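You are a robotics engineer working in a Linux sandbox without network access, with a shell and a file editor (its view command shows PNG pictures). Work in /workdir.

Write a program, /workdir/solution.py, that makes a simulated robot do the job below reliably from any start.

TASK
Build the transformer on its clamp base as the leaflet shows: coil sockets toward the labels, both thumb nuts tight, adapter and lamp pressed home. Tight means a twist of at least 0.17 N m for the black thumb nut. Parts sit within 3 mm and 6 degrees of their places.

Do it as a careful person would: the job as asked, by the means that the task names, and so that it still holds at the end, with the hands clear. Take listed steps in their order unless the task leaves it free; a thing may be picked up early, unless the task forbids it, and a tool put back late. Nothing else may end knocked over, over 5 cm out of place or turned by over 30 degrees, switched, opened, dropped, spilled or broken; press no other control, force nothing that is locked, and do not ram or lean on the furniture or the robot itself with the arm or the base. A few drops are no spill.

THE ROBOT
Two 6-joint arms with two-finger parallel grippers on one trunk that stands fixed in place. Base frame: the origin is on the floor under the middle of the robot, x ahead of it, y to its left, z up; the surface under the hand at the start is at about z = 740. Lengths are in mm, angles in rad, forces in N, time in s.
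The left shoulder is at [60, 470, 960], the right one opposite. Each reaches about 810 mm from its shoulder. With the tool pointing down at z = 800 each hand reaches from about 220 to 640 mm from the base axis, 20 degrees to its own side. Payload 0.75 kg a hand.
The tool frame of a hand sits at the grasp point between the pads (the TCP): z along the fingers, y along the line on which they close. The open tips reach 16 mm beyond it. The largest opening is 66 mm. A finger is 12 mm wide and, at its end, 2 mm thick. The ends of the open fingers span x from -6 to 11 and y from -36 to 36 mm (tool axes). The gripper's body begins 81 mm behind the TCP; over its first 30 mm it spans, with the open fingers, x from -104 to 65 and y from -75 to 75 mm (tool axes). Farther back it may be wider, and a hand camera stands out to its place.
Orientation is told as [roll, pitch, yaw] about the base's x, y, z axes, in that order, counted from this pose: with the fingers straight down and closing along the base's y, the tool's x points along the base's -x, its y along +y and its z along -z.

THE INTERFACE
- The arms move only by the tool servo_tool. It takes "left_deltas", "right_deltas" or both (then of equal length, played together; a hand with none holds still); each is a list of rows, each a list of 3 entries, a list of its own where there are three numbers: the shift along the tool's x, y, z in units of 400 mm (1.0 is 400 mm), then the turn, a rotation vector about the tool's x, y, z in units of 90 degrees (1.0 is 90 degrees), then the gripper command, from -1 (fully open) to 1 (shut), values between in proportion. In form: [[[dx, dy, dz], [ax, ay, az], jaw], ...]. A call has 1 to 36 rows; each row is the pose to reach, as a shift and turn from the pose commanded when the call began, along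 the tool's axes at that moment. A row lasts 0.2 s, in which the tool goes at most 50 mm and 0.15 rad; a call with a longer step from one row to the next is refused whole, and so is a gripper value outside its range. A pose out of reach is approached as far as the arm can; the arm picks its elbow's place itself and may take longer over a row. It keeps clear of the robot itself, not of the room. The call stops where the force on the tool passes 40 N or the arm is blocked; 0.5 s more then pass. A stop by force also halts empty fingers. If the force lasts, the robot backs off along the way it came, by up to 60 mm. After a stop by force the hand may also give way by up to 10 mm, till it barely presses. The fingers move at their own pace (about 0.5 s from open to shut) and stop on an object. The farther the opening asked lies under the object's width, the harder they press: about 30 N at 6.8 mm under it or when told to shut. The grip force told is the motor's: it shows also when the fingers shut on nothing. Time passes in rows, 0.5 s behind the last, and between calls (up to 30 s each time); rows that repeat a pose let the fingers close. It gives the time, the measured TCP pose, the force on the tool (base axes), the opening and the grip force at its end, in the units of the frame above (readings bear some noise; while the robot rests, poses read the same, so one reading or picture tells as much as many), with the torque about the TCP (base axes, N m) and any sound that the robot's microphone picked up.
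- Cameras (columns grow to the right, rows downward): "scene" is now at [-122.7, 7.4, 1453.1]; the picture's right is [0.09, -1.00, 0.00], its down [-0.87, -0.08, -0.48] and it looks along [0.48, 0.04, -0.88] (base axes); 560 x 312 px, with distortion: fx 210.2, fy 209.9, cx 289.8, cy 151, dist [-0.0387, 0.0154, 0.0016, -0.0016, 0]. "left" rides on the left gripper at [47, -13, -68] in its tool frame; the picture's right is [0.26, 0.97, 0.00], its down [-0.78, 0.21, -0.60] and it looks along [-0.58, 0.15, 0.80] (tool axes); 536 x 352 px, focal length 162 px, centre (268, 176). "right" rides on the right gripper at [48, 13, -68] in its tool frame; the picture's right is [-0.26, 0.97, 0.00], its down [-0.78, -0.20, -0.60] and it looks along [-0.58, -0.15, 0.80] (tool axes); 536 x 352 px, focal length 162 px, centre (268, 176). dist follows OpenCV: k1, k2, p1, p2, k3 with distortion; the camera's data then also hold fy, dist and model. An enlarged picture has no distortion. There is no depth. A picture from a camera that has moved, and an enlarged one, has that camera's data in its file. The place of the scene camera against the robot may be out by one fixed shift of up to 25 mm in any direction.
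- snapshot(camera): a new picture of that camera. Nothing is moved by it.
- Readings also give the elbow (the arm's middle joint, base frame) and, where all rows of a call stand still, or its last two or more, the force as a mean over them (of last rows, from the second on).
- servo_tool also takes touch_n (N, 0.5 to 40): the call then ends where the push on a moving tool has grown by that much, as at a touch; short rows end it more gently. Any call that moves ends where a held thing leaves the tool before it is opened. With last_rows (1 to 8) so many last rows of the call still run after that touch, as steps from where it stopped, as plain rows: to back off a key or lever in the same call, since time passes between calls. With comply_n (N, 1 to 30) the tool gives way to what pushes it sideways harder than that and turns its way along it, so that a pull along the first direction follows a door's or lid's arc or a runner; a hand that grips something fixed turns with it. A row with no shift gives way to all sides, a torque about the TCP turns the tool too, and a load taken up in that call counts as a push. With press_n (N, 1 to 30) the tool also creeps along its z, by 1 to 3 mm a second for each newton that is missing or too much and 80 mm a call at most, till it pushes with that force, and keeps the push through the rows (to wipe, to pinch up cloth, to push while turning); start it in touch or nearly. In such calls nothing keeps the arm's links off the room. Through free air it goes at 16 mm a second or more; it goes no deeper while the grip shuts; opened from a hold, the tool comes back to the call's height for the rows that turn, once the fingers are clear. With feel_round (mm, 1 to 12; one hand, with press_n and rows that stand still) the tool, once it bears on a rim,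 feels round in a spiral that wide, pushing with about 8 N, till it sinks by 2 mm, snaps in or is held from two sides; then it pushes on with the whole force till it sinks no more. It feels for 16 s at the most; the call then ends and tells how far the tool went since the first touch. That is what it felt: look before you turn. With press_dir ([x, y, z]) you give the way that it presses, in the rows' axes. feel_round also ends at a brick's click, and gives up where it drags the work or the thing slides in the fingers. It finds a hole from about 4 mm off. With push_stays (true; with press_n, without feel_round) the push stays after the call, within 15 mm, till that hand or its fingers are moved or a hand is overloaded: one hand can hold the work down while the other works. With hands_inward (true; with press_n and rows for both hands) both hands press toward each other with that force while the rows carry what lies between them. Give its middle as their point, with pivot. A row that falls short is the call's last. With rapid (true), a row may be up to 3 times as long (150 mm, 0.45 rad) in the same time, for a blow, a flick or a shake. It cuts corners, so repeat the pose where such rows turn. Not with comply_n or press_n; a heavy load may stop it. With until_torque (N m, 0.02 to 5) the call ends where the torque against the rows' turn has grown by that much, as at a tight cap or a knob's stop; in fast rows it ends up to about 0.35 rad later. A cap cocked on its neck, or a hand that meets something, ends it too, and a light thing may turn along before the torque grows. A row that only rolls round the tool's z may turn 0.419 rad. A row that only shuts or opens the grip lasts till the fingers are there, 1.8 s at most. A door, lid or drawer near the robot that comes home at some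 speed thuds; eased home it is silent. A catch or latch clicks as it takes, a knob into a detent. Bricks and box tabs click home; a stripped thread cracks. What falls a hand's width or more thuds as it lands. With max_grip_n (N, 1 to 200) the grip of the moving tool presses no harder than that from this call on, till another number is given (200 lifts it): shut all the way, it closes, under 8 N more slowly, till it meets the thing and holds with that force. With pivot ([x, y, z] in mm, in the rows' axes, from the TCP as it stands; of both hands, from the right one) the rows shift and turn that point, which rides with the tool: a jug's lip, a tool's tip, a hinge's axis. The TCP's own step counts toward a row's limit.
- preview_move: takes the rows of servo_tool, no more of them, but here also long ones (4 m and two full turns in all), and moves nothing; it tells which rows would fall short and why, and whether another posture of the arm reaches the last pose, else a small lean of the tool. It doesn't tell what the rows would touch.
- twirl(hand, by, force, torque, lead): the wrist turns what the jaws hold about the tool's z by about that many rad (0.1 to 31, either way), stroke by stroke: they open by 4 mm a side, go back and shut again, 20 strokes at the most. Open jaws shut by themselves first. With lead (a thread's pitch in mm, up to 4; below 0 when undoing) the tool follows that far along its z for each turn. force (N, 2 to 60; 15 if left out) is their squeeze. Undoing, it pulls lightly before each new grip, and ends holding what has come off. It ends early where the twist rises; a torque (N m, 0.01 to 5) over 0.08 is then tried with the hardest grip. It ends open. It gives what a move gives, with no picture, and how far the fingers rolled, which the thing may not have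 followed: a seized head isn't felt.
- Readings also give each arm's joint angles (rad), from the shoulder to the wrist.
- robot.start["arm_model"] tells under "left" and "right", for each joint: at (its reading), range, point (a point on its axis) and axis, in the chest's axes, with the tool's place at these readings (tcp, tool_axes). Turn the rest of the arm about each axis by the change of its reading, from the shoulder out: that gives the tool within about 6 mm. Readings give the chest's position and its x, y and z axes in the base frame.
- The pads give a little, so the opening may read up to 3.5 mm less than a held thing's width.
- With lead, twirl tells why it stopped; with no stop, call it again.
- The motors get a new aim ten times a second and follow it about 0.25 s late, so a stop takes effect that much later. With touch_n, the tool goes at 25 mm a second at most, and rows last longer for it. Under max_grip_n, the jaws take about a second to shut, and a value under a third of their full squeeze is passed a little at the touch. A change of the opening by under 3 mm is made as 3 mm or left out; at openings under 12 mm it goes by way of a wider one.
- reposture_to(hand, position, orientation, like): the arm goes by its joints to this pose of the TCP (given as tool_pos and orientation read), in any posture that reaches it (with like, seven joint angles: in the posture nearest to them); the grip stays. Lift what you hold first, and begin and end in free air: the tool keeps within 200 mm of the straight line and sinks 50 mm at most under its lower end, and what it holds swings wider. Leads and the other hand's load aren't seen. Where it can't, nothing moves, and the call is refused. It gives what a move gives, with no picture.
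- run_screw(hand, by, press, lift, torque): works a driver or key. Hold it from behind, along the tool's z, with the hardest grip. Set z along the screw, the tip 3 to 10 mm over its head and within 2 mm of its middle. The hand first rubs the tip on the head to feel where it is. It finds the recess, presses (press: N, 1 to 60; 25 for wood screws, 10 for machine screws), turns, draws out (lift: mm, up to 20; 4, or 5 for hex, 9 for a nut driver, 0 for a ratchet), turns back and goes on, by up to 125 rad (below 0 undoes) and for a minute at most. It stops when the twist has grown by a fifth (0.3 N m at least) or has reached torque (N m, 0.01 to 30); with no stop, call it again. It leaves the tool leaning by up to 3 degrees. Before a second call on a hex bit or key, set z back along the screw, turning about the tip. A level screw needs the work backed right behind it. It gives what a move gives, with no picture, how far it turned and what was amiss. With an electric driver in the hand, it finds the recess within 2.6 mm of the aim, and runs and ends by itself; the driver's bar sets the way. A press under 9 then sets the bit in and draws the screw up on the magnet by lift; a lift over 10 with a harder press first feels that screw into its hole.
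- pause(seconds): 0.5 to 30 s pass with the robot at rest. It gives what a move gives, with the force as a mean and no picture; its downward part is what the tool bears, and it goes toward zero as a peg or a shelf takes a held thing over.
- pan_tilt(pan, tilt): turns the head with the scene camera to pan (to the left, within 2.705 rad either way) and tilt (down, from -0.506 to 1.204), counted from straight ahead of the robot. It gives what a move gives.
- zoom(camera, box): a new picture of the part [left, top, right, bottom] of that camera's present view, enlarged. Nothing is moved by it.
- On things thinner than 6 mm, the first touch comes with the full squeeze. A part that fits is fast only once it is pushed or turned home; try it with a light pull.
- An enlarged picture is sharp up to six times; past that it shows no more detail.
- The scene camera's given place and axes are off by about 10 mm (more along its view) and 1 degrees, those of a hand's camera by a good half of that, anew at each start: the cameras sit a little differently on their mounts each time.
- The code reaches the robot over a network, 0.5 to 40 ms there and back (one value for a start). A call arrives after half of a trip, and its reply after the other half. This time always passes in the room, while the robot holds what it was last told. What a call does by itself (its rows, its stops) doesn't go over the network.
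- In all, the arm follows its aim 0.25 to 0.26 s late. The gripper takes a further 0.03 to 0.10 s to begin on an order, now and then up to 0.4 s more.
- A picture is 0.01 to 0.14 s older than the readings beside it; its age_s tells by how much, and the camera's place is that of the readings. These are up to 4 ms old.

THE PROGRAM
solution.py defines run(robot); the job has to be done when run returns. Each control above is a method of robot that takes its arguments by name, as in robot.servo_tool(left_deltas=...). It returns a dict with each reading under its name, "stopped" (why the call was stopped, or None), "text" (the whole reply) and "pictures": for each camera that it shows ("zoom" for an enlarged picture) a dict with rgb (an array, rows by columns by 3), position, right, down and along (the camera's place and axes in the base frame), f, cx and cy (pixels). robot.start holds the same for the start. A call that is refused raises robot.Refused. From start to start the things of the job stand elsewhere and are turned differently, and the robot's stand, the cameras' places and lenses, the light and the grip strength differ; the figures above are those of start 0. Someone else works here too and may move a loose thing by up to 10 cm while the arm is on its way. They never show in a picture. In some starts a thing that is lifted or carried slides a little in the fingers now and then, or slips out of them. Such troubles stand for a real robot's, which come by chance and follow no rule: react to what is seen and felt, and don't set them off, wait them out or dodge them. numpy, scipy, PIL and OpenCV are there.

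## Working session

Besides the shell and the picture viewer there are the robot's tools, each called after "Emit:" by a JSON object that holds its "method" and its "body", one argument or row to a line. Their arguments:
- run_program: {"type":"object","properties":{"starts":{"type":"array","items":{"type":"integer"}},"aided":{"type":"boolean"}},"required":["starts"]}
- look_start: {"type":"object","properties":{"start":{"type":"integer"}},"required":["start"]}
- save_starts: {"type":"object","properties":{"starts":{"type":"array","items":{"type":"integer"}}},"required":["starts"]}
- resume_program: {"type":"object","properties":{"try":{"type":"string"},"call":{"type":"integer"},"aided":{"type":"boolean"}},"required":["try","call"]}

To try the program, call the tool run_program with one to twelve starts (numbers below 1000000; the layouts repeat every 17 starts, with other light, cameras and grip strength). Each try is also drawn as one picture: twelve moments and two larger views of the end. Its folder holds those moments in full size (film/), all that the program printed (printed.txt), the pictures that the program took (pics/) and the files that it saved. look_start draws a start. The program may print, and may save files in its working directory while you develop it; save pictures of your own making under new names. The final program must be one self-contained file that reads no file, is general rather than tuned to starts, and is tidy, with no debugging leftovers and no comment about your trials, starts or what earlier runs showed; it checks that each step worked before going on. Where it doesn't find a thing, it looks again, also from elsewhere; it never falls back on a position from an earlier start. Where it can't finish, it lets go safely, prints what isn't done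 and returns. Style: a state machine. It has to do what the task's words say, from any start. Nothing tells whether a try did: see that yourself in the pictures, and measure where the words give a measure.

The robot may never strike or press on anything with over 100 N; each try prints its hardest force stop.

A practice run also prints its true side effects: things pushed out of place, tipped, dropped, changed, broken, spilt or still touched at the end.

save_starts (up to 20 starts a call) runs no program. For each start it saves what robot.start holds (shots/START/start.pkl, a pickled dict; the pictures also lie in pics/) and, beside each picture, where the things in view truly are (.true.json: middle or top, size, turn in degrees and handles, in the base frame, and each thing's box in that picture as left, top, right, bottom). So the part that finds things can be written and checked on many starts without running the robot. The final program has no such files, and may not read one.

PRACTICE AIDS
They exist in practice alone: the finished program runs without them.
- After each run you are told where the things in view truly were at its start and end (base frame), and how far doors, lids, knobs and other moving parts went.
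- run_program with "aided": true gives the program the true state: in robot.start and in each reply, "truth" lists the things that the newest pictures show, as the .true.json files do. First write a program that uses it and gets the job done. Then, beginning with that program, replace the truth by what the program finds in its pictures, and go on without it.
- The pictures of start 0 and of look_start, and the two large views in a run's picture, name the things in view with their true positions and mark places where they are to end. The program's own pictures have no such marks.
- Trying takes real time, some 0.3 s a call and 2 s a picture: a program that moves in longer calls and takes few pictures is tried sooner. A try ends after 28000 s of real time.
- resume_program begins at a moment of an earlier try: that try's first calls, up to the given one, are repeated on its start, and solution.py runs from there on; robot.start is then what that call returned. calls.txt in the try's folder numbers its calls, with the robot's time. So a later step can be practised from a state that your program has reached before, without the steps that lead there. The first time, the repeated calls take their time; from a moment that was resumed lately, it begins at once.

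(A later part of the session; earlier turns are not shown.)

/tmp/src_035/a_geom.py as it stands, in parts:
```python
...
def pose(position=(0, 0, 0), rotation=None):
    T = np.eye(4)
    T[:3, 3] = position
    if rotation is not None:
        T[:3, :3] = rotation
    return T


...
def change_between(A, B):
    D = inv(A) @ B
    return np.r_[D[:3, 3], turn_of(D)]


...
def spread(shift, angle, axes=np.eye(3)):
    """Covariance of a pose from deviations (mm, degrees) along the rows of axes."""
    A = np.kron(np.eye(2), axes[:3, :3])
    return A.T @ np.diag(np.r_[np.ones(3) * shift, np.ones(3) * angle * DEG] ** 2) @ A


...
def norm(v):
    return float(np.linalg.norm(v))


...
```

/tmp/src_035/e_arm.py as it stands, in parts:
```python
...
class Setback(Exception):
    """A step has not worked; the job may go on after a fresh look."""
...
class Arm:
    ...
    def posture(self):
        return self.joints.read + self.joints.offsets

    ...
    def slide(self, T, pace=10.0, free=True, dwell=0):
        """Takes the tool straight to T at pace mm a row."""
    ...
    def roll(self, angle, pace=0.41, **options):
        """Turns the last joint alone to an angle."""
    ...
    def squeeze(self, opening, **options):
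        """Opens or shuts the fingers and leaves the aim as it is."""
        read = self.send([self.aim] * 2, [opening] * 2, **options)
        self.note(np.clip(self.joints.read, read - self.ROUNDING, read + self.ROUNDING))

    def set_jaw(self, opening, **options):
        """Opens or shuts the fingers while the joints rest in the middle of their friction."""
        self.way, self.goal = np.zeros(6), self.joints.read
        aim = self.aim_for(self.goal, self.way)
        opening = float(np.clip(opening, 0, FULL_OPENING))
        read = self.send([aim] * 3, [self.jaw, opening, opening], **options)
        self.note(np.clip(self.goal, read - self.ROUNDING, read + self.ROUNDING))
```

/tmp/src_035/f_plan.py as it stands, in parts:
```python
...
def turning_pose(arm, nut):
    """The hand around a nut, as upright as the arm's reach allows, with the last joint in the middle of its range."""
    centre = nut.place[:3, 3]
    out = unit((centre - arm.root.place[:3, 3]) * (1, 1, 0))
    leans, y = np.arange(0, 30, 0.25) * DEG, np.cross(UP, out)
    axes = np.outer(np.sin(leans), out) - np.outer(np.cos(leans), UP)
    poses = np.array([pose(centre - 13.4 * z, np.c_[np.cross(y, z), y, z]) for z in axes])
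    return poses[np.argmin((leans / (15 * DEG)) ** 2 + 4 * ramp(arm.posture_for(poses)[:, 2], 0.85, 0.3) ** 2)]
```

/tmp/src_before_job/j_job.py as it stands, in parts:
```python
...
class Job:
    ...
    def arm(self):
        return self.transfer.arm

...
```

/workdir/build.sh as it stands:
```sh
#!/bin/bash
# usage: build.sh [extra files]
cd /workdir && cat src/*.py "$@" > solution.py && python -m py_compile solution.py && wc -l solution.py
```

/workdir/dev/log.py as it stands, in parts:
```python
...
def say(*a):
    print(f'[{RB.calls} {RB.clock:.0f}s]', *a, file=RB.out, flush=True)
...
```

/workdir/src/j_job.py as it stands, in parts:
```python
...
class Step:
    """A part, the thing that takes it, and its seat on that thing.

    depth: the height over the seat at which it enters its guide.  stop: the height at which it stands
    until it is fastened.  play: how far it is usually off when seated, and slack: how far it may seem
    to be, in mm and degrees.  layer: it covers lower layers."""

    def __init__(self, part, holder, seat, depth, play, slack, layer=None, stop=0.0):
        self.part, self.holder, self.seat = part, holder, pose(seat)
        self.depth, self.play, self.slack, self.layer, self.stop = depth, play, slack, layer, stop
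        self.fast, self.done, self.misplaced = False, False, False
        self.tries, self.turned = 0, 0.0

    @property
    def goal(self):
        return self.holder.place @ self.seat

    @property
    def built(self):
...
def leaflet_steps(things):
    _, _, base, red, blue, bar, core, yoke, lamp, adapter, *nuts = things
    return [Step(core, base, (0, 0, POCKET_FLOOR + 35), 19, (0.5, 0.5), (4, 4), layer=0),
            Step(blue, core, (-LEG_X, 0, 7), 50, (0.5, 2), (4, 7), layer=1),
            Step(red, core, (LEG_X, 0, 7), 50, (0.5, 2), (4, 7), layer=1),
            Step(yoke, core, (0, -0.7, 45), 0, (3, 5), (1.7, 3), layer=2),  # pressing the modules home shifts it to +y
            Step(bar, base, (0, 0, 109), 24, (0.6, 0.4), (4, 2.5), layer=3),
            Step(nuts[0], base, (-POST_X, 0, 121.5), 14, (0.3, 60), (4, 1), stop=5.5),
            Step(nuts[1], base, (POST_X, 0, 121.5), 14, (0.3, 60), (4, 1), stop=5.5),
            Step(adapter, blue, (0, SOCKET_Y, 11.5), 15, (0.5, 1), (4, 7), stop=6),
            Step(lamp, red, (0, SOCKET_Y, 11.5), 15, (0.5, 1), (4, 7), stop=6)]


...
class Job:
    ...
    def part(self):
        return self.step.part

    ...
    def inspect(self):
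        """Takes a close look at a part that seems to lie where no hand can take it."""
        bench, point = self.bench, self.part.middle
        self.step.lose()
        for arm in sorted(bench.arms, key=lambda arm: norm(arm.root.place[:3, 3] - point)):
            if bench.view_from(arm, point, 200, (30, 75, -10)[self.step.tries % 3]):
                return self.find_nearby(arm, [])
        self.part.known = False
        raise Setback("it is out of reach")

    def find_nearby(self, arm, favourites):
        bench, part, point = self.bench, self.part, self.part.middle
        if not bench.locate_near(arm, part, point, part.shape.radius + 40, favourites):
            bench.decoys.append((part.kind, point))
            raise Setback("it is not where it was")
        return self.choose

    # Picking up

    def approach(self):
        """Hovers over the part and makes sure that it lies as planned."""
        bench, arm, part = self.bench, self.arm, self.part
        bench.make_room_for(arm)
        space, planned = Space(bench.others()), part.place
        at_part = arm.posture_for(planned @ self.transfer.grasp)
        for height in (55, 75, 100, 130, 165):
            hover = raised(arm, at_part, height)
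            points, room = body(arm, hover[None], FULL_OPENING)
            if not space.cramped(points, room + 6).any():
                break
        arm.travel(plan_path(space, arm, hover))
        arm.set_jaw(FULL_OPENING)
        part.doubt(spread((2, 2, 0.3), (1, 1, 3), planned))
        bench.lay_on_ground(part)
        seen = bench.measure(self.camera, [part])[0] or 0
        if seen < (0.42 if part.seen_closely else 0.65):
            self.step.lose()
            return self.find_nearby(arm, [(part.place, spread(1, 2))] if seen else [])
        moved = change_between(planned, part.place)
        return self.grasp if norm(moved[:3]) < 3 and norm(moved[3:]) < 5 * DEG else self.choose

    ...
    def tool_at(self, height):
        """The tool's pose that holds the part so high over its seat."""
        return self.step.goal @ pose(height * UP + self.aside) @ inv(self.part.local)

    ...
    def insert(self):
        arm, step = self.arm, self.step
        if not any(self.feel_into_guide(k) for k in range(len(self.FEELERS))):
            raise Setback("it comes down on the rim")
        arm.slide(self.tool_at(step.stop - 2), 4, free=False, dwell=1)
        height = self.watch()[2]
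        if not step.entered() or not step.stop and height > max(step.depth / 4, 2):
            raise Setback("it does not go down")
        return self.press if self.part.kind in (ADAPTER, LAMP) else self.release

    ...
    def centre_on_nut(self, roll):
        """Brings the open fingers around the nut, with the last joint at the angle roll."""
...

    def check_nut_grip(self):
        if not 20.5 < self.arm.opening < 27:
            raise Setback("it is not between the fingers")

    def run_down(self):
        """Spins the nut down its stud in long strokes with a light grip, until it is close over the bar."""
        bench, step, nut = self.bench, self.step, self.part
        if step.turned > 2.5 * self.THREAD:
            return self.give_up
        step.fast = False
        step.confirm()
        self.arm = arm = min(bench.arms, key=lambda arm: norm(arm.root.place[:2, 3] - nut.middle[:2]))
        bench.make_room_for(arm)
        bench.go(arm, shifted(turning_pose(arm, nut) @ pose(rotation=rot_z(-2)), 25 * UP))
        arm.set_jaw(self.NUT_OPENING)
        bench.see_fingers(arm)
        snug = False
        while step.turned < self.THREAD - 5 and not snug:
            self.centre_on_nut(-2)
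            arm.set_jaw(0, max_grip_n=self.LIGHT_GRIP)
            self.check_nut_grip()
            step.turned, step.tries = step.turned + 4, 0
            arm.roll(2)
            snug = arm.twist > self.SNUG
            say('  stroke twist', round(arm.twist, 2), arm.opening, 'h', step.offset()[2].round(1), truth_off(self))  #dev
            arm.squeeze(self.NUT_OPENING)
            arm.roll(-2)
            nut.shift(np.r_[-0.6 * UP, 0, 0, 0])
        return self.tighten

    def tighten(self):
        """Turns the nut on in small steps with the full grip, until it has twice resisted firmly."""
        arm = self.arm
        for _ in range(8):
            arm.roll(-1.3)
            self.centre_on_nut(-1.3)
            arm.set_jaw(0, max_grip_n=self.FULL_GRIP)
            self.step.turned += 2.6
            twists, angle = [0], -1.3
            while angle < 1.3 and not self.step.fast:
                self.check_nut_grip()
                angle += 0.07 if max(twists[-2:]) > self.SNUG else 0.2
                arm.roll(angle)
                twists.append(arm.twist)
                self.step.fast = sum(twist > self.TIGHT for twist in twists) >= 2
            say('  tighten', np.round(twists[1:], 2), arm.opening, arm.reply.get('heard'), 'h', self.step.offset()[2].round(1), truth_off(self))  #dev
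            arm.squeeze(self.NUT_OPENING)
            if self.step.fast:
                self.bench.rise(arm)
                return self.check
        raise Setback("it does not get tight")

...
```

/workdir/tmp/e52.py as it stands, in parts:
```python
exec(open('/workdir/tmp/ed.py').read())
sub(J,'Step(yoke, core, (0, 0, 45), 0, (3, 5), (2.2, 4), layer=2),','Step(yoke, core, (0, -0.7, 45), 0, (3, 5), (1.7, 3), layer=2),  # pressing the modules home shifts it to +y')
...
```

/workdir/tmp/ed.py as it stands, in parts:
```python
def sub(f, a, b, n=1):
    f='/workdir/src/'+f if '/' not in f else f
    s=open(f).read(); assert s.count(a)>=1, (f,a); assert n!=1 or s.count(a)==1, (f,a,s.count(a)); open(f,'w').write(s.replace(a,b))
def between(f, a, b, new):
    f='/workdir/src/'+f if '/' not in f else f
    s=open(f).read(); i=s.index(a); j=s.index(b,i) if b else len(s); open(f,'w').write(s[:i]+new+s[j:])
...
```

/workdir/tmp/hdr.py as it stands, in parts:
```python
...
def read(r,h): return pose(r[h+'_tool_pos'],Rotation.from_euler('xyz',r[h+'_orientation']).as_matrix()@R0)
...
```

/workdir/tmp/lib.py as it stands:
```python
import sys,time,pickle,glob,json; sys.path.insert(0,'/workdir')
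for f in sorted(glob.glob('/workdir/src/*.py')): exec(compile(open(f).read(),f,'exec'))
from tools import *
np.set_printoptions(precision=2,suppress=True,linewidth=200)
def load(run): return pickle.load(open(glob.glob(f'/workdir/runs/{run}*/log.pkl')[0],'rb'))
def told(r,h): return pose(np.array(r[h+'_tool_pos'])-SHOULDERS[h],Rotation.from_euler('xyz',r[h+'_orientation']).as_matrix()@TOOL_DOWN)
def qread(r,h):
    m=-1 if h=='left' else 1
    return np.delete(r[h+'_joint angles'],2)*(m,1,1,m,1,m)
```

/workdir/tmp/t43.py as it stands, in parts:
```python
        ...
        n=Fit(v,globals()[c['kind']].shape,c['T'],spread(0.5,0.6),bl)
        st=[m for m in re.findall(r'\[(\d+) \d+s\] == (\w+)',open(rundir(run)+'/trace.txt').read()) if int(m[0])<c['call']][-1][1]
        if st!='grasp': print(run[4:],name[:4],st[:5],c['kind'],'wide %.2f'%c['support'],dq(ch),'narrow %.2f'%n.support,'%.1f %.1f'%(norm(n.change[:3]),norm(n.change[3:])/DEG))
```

View /workdir/tmp/a.png

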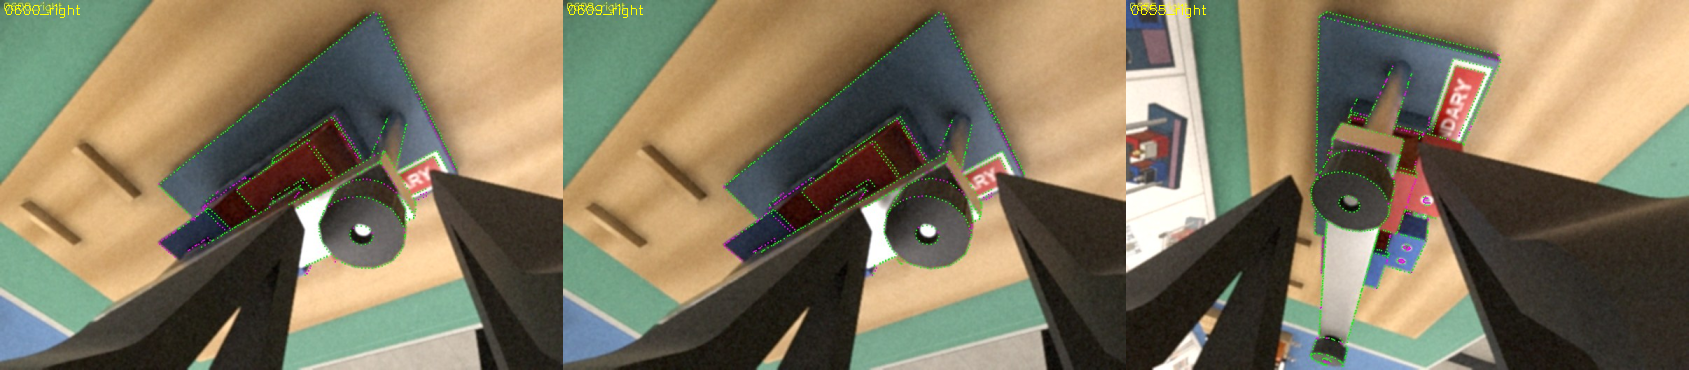

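```bash
cd /workdir && cat > tmp/t49.py <<'EOF'
exec(open('/workdir/tmp/lib2.py').read())
import sys,glob,os
rows=[]
for d in sorted(glob.glob('runs/035_*')):
    run=os.path.basename(d); log=load(run); prev={}
    for i,(n,k,r,dt) in enumerate(log):
        if n!='servo_tool': continue
        h='left' if 'left_deltas' in k else 'right'
        p=r[h+'_tool_pos']
        if 'max_grip_n' in k and 'pos' in prev and 860<p[2]<900 and prev['w']<44 and prev['w']>40:
            rows.append((run,i,h[0],round(r['clock']-prev['t'],1),round(p[2]-prev['pos'][2],1),round(k[h+'_deltas'][0][0][2]*400),r[h+'_gripper_width'],k['max_grip_n'],round(norm(np.array(p[:2])-prev['pos'][:2]),1)))
        prev=dict(pos=np.array(p),t=r['clock'],w=r[h+'_gripper_width'])
a=np.array([r[3:] for r in rows]); print(len(a))
print('dur',np.percentile(a[:,0],[5,50,90,97,100])); print('dz',np.percentile(a[:,1],[0,3,10,50,90,97,100]))
for lo,hi in((-40,-5),(-5,5),(5,40)):
    m=(a[:,2]>=lo)&(a[:,2]<hi); print(lo,hi,m.sum(),np.percentile(a[m,1],[0,10,50,90,100]))
for r in rows:
    if r[3]>4.5 or abs(r[4])>2.2 or r[6]>25: print(r)
EOF
python tmp/t49.py
```

```text
222
dur [1.5  2.55 2.89 3.1  6.4 ]
dz [-5.4  -3.17 -1.59  0.1   1.3   2.65  5.3 ]
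-40 -5 89 [-5.2  -1.52  0.1   1.52  5.3 ]
-5 5 74 [-3.5  -1.04  0.1   0.4   1.5 ]
5 40 59 [-5.4  -1.82  0.1   1.82  5.  ]
('035_start34', 514, 'r', 2.5, np.float64(-3.1), 1, 23.4, 10, 0.8)
('035_start34', 521, 'r', 2.4, np.float64(-3.5), 2, 23.4, 10, 1.5)
('035_start41', 513, 'r', 2.3, np.float64(1.1), 11, 25.1, 10, 0.9)
('035_start41', 529, 'r', 2.6, np.float64(-5.4), 11, 23.1, 10, 0.4)
('035_start41', 542, 'r', 2.9, np.float64(-5.1), -11, 23.1, 10, 0.9)
('035_start45', 359, 'l', 2.9, np.float64(-2.8), 9, 23.1, 10, 1.8)
('035_start45', 514, 'r', 3.0, np.float64(-5.2), -15, 24.1, 10, 0.7)
('035_start45', 534, 'r', 3.1, np.float64(5.3), -12, 23.1, 10, 2.0)
('035_start45', 573, 'r', 2.4, np.float64(5.0), 12, 23.6, 10, 2.1)
('035_start46', 431, 'l', 2.7, np.float64(-2.3), 9, 22.7, 10, 1.1)
('035_start46', 601, 'r', 2.9, np.float64(2.5), -15, 23.8, 10, 0.1)
('035_start46', 610, 'r', 6.4, np.float64(-3.7), -11, 24.3, 10, 0.4)
('035_start46', 642, 'r', 2.6, np.float64(3.8), -11, 25.7, 10, 1.8)
('035_start46', 656, 'r', 6.3, np.float64(-2.2), 11, 27.3, 200, 0.5)
('035_start46', 685, 'r', 6.3, np.float64(0.1), -11, 26.5, 200, 0.8)
('035_start46', 732, 'r', 5.9, np.float64(-1.8), 11, 27.8, 200, 0.4)
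('035_start46', 757, 'r', 1.7, np.float64(1.3), -14, 25.1, 200, 0.9)
('035_start47', 369, 'l', 2.5, np.float64(-3.3), -12, 24.2, 10, 1.2)
('035_start47', 524, 'r', 2.8, np.float64(2.9), 10, 25.0, 10, 0.8)
('035_start47', 548, 'r', 3.0, np.float64(5.0), -10, 23.2, 10, 1.9)
('035_start49', 673, 'r', 2.6, np.float64(2.5), 11, 23.6, 10, 0.1)
('035_start50', 524, 'l', 1.4, np.float64(3.5), -11, 22.5, 200, 0.4)
('035_start50', 630, 'r', 2.7, np.float64(-4.9), 11, 23.2, 10, 1.3)
('035_start50', 696, 'r', 2.5, np.float64(3.5), -11, 23.0, 10, 2.5)
```

```bash
cd /workdir && grep -n "def nearest_twin" -A4 src/*.py; cat > tmp/e1.py <<'EOF'
exec(open('/workdir/tmp/ed.py').read())
sub(J,'''            Step(yoke, core, (0, -0.7, 45), 0, (3, 5), (1.7, 3), layer=2),  # pressing the modules home shifts it to +y
            Step(bar, base, (0, 0, 109), 24, (0.6, 0.4), (4, 2.5), layer=3),
''','''            Step(yoke, core, (0, 0, 45), 0, (3, 5), (1.7, 3), layer=2),
            Step(bar, base, (0, 0, 109), 24, (0.6, 0.4), (4, 2.5), layer=3, lean=-1),  # leaning on it would shift the yoke
''')
sub(J,'''    to be, in mm and degrees.  layer: it covers lower layers."""

    def __init__(self, part, holder, seat, depth, play, slack, layer=None, stop=0.0):
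        self.part, self.holder, self.seat = part, holder, pose(seat)
        self.depth, self.play, self.slack, self.layer, self.stop = depth, play, slack, layer, stop
''','''    to be, in mm and degrees.  layer: it covers lower layers.  lean: how far the hand aims past the stop."""

    def __init__(self, part, holder, seat, depth, play, slack, layer=None, stop=0.0, lean=2.0):
        self.part, self.holder, self.seat = part, holder, pose(seat)
        self.depth, self.play, self.slack, self.layer, self.stop, self.lean = depth, play, slack, layer, stop, lean
''')
sub(J,'''        arm.slide(self.tool_at(step.stop - 2), 4, free=False, dwell=1)
''','''        arm.slide(self.tool_at(step.stop - step.lean), 4, free=False, dwell=1)
''')
sub(J,'''                return self.find_nearby(arm, [])
''','''                self.find_nearby(arm, [])
                return self.choose
''')
sub(J,'''            raise Setback("it is not where it was")
        return self.choose

    # Picking up''','''            raise Setback("it is not where it was")

    # Picking up''')
sub(J,'''            return self.find_nearby(arm, [(part.place, spread(1, 2))] if seen else [])
''','''            self.find_nearby(arm, [(part.place, spread(1, 2))] if seen else [])
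''')
between(J,'''    def check_nut_grip(self):''','''    def run_down(self):''','''    def holds_nut(self):
        return 20.5 < self.arm.opening < 26

    def grip_nut(self, roll, force):
        """Shuts the fingers on the nut's head; again if that draws them up or down toward the bar."""
        for _ in range(4):
            self.centre_on_nut(roll)
            self.arm.set_jaw(0, max_grip_n=force)
            drawn = change_between(turning_pose(self.arm, self.part), self.arm.place)[2]
            say('  gripped', round(drawn, 1), self.arm.opening)  #dev
            if self.holds_nut() and abs(drawn) < 3.5:
                return
            self.arm.squeeze(self.NUT_OPENING)
        raise Setback("it is not between the fingers")

    def turn_nut(self, roll):
        """Turns the last joint to the angle roll; returns the twist that the nut then bears."""
        self.step.turned += roll - self.arm.posture[5]
        self.arm.roll(roll)
        if not self.holds_nut():
            raise Setback("it has slipped from the fingers")
        return self.arm.twist

''')
sub(J,'''            self.centre_on_nut(-2)
            arm.set_jaw(0, max_grip_n=self.LIGHT_GRIP)
            self.check_nut_grip()
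            step.turned, step.tries = step.turned + 4, 0
            arm.roll(2)
            snug = arm.twist > self.SNUG
''','''            self.grip_nut(-2, self.LIGHT_GRIP)
            snug, step.tries = self.turn_nut(2) > self.SNUG, 0
''')
sub(J,'''            self.centre_on_nut(-1.3)
            arm.set_jaw(0, max_grip_n=self.FULL_GRIP)
            self.step.turned += 2.6
''','''            self.grip_nut(-1.3, self.FULL_GRIP)
''')
sub(J,'''                self.check_nut_grip()
                angle += 0.07 if max(twists[-2:]) > self.SNUG else 0.2
                arm.roll(angle)
                twists.append(arm.twist)
''','''                angle += 0.07 if max(twists[-2:]) > self.SNUG else 0.2
                twists.append(self.turn_nut(angle))
''')
sub(F,'centre - 13.4 * z','centre - 15.4 * z')
EOF
python tmp/e1.py; sed -n '/def holds_nut/,/# Setbacks/p' src/j_job.py | head -30; cat src/f_plan.py | sed -n '/^class Grasps/,/^def turning_pose/p'
```

```text
src/f_plan.py:263:def nearest_twin(kind, R, to):
src/f_plan.py-264-    """The turn R or one that looks the same, whichever tips the part least from the turn to."""
src/f_plan.py-265-    return max((R @ twin for twin in kind.twins), key=lambda other: other[2] @ to[2] + 0.01 * np.trace(other.T @ to))
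src/f_plan.py-266-
src/f_plan.py-267-
    def holds_nut(self):
        return 20.5 < self.arm.opening < 26

    def grip_nut(self, roll, force):
        """Shuts the fingers on the nut's head; again if that draws them up or down toward the bar."""
        for _ in range(4):
            self.centre_on_nut(roll)
            self.arm.set_jaw(0, max_grip_n=force)
            drawn = change_between(turning_pose(self.arm, self.part), self.arm.place)[2]
            say('  gripped', round(drawn, 1), self.arm.opening)  #dev
            if self.holds_nut() and abs(drawn) < 3.5:
                return
            self.arm.squeeze(self.NUT_OPENING)
        raise Setback("it is not between the fingers")

    def turn_nut(self, roll):
        """Turns the last joint to the angle roll; returns the twist that the nut then bears."""
        self.step.turned += roll - self.arm.posture[5]
        self.arm.roll(roll)
        if not self.holds_nut():
            raise Setback("it has slipped from the fingers")
        return self.arm.twist

    def run_down(self):
        """Spins the nut down its stud in long strokes with a light grip, until it is close over the bar."""
        bench, step, nut = self.bench, self.step, self.part
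        if step.turned > 2.5 * self.THREAD:
            return self.give_up
        step.fast = False
        step.confirm()
class Grasps:
    """All the proper ways to hold a kind of part: tool poses in the part's frame."""

    def __init__(self, kind):
        rows = []
        for point, axis, width, cost in kind.grips:
            first = unit(np.cross(axis, UP if abs(axis[2]) < 0.5 else X_AXIS))
            for angle, side, depth in itertools.product(np.arange(48) * 7.5 * DEG, SIDES, (6.5, 3.0)):
                z, y = turn(angle * axis) @ first, side * axis
                R = np.c_[np.cross(y, z), y, z]
                rows.append((pose(point + R @ (depth * UP - FINGERTIP), R), point, width, cost + (6.5 - depth) / 7))
        self.kind, self._usable = kind, {}
        self.tool, self.point, self.width, self.cost = map(np.array, zip(*rows))

    def usable(self, up):
        """The grasps that can be taken from above while the part's direction up is up, and their costs."""
        key = tuple(np.round(up, 2) + 0.0)
        if key not in self._usable:
            index = np.flatnonzero((np.abs(self.tool[:, :3, 1] @ up) < 0.5) & (self.tool[:, :3, 2] @ up < -0.2))
            index = np.array([i for i in index if hand_fits(self.kind, self.tool[i], self.width[i], up)], int)
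            self._usable[key] = index, self.cost[index] + insecurity(self.kind, self.tool[index], self.point[index], up)
        return self._usable[key]

    def transfer(self, arm, i, rest=None):
        return Transfer(arm, self.tool[i], self.point[i], self.tool[i, :3, 1], self.width[i], self.width[i],
                        self.width[i] + GRASP_PLAY, to_seat=rest is None, rest=rest)


grasps_of = functools.lru_cache(Grasps)


def hold_costs(space, arms, kind, places, play, lift, wanted=None):
    """Costs, for each place, of each pair of an arm and a grasp."""
    grasps = grasps_of(kind)
    usable = [grasps.usable(T[2, :3]) for T in places]
    at = np.concatenate([np.full(len(index), k) for k, (index, _) in enumerate(usable)])
    index, own = (np.concatenate(column) for column in zip(*usable))
    costs = np.full((len(places), len(arms), len(grasps.tool)), np.inf, np.float32)
    for (a, arm), width in itertools.product(enumerate(arms), set(grasps.width)):
        some = (grasps.width[index] == width) & (True if wanted is None else wanted[a, index])
        T = np.asarray(places)[at[some]] @ grasps.tool[index[some]]
        costs[at[some], a, index[some]] = own[some] + posture_costs(space, arm, T, kind.weight, width + play, lift)
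    return costs


def nearest_twin(kind, R, to):
    """The turn R or one that looks the same, whichever tips the part least from the turn to."""
    return max((R @ twin for twin in kind.twins), key=lambda other: other[2] @ to[2] + 0.01 * np.trace(other.T @ to))


def tipping(kind, R, rests):
    """The least turn, along the part's own axes, that tips it from the turn R into one of the rests."""
    up = max((rest[2] @ twin for rest in rests for twin in kind.twins), key=lambda up: up @ R[2])
    return unit(np.cross(up, R[2])) * np.arccos(np.clip(up @ R[2], -1, 1))


def resting_places(space, kind, turns):
    """Poses in which the part can be set down on free patches of the board."""
    free = (np.abs(space.heights - BOARD_TOP) < 0.3).astype(np.uint8)
    room = cv2.distanceTransform(free, cv2.DIST_L2, 3)[::5, ::5]
    cells = np.stack(np.indices(room.shape), -1) * 5 + space.CORNER
    farthest = np.max([np.linalg.norm(cells - shoulder[:2], axis=2) for shoulder in SHOULDERS.values()], 0)
    merit = np.where(room > 12, np.minimum(room, 45) - farthest / 6, -np.inf)
    places = []
    for _ in range(14):
        if not np.isfinite(merit.max()):
            break
        spot = cells[np.unravel_index(merit.argmax(), merit.shape)]
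        merit[np.linalg.norm(cells - spot, axis=2) < 22 + len(places) / len(turns) / 3] = -np.inf
        for R, yaw in itertools.product(turns, np.arange(18) * 20 * DEG):
            R = rot_z(yaw) @ R
            T = pose(np.r_[spot - (R @ kind.shape.middle)[:2], BOARD_TOP - (kind.skin @ R[2]).min()], R)
            skin = apply(T, kind.skin)
            if space.under(skin).min() > BOARD_TOP - 1 and not space.cramped(skin * (1, 1, 0) + (BOARD_TOP + 7) * UP, 6).any():
                places.append(T)
    return places


@dataclasses.dataclass
class Transfer:
    """One pick and place: who takes the part how, and whether to its seat or to a resting place.

    The fingers close on the part's point along its axis. It is width wide if they meet it squarely,
    and span wide as they come; they come with the opening."""

    arm: Arm
    grasp: np.ndarray
    point: np.ndarray
    axis: np.ndarray
    width: float
    span: float
    opening: float
    to_seat: bool = False
    rest: np.ndarray = None


def cheapest(costs):
    return np.unravel_index(costs.argmin(), costs.shape)


@functools.lru_cache
def surface(kind):
    ends = zip(kind.shape.corners.min(0), kind.shape.corners.max(0))
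    grid = np.stack(np.meshgrid(*(np.linspace(a, b, int((b - a) / 2) + 1) for a, b in ends)), -1).reshape(-1, 3)
    return grid[np.abs(kind.shape.gap(grid) + 0.7) < 1.2]


def pinched(kind, tool, width):
    """From where to where along the tool's y a part lies between the fingers, if both get a hold on it."""
    x, y, z = (apply(inv(tool), surface(kind)) - FINGERTIP).T
    between = (z < 0) & (np.abs(x) < 5 - 0.36 * z) & (np.abs(y) < 0.7 * width + 4)
    y, z = y[between], z[between]
    if len(y) and np.ptp(y) > width - 2 and max(z[y < y.min() + 2].min(), z[y > y.max() - 2].min()) < -4:
        return y.min(), y.max()
    return np.nan, np.nan


def plan_removal(space, arms, part, count=8000):
    """A transfer that only takes the part elsewhere, if need be by a skew or shallow grasp."""
    kind, up, random = part.kind, part.place[2, :3], np.random.default_rng(0)
    grips = [*kind.grips, *kind.poor_grips]
    picks = random.choice([i for i, grip in enumerate(grips) if abs(grip[1] @ up) < 0.85], count)
    point, axis, width, cost = (np.array(column, float)[picks] for column in zip(*grips))
    axis, depth = axis * random.choice(SIDES, (count, 1)), random.uniform(-2, 7, count)
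    y = unit(axis + random.normal(size=(count, 3)) * random.choice((0, 0.2, 0.3, 0.4), (count, 1)))
    x = unit(np.cross(y, random.normal(-up, 0.8, (count, 3))))
    z, skew = np.cross(x, y), np.arccos(np.minimum((y * axis).sum(1), 1))
    tools = np.tile(np.eye(4), (count, 1, 1))
    tools[:, :3] = np.stack([x, y, z, point - FINGERTIP[0] * x + (depth - FINGERTIP[2])[:, None] * z], -1)
    cost += (skew / (20 * DEG)) ** 2 + (7 - depth) / 7 + insecurity(kind, tools, point, up)
    options = []
    for arm in arms:
        index = np.flatnonzero((skew < 36 * DEG) & (z @ up < -0.3) & np.isfinite(strain(arm.posture_for(part.place @ tools))))
        low, high = np.reshape([pinched(kind, tools[i], width[i]) for i in index], (-1, 2)).T
        centred = tools[index]
        centred[:, :3, 3] += y[index] * (low + high)[:, None] / 2
        openings = 2 * np.ceil((high - low + RELEASE_PLAY) / 2)
        for opening in set(openings[openings <= FULL_OPENING]):
            some = np.flatnonzero(openings == opening)
            totals = cost[index[some]] + posture_costs(space, arm, part.place @ centred[some], kind.weight, opening, 40)
            options += [(total, Transfer(arm, centred[k], point[i], axis[i], width[i], max(high[k] - low[k], width[i]), opening))
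                        for total, k, i in zip(totals, some, index[some]) if np.isfinite(total)]
    options.sort(key=lambda option: option[0])
    return next((option for _, option in options if hand_fits(kind, option.grasp, option.opening, up)), None)


def plan_transfer(space, arms, step):
    """The first transfer of the cheapest chain that brings the step's part to its seat."""
    kind, now, regrasp = step.part.kind, step.part.place, 2.5
    grasps = grasps_of(kind)
    taking = hold_costs(space, arms, kind, [now], GRASP_PLAY, 40)[0]
    if np.isinf(taking.min()):
        return None
    goals = [step.goal @ pose(rotation=twin) for twin in kind.twins]
    ending = hold_costs(space, arms, kind, goals, RELEASE_PLAY, step.depth + 14)
    to_go = (ending + np.array([step.awkwardness(goal @ grasps.tool) for goal in goals])[:, None]).min(0)
    a, g = cheapest(taking + to_go)
    best = taking[a, g] + to_go[a, g]
    direct = grasps.transfer(arms[a], g) if np.isfinite(best) else None
    if best <= taking.min() + to_go.min() + regrasp:
        return direct

    turns = [nearest_twin(kind, R, now[:3, :3]) for R in kind.rests]
    nearest = max(range(len(turns)), key=lambda k: turns[k][2] @ now[2, :3])
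    for chosen, wanted in (([turns[k] for k in {0, nearest}], np.isfinite(taking) | np.isfinite(to_go)), (turns, None)):
        places = resting_places(space, kind, chosen)
        if not places:
            continue
        holding = hold_costs(space, arms, kind, places, GRASP_PLAY, 40, wanted)
        onward = to_go
        for _ in range(1 if wanted is not None else 3):
            from_place = (holding + onward).min((1, 2)) + regrasp
            setting_down = holding + from_place[:, None, None]
            onward = np.minimum(to_go, setting_down.min(0))
        total = taking + setting_down
        p, a, g = cheapest(total)
        if total[p, a, g] < best:
            return grasps.transfer(arms[a], g, places[p])
        if direct:
            break
    return direct


def turning_pose(arm, nut):
```

```bash
cd /workdir && ./build.sh dev/log.py dev/main.py && rm -rf /tmp/src_036 && cp -r src /tmp/src_036; cat > tmp/sum.py <<'EOF'
exec(open('/workdir/tmp/lib2.py').read())
import sys,re,glob,os
for d in sorted(glob.glob(f'/workdir/runs/{sys.argv[1]}_*'),key=lambda d:int(d.split('start')[1])):
    tr=open(d+'/trace.txt').read().splitlines()
    sb=[re.sub(r'\[(\d+) \d+s\] SETBACK ',r'\1 ',l)[:48] for l in tr if 'SETBACK' in l]
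    print(os.path.basename(d),tr[-1][:30],'|',' ; '.join(sb)[:330])
EOF
```

```text
2667 solution.py
```

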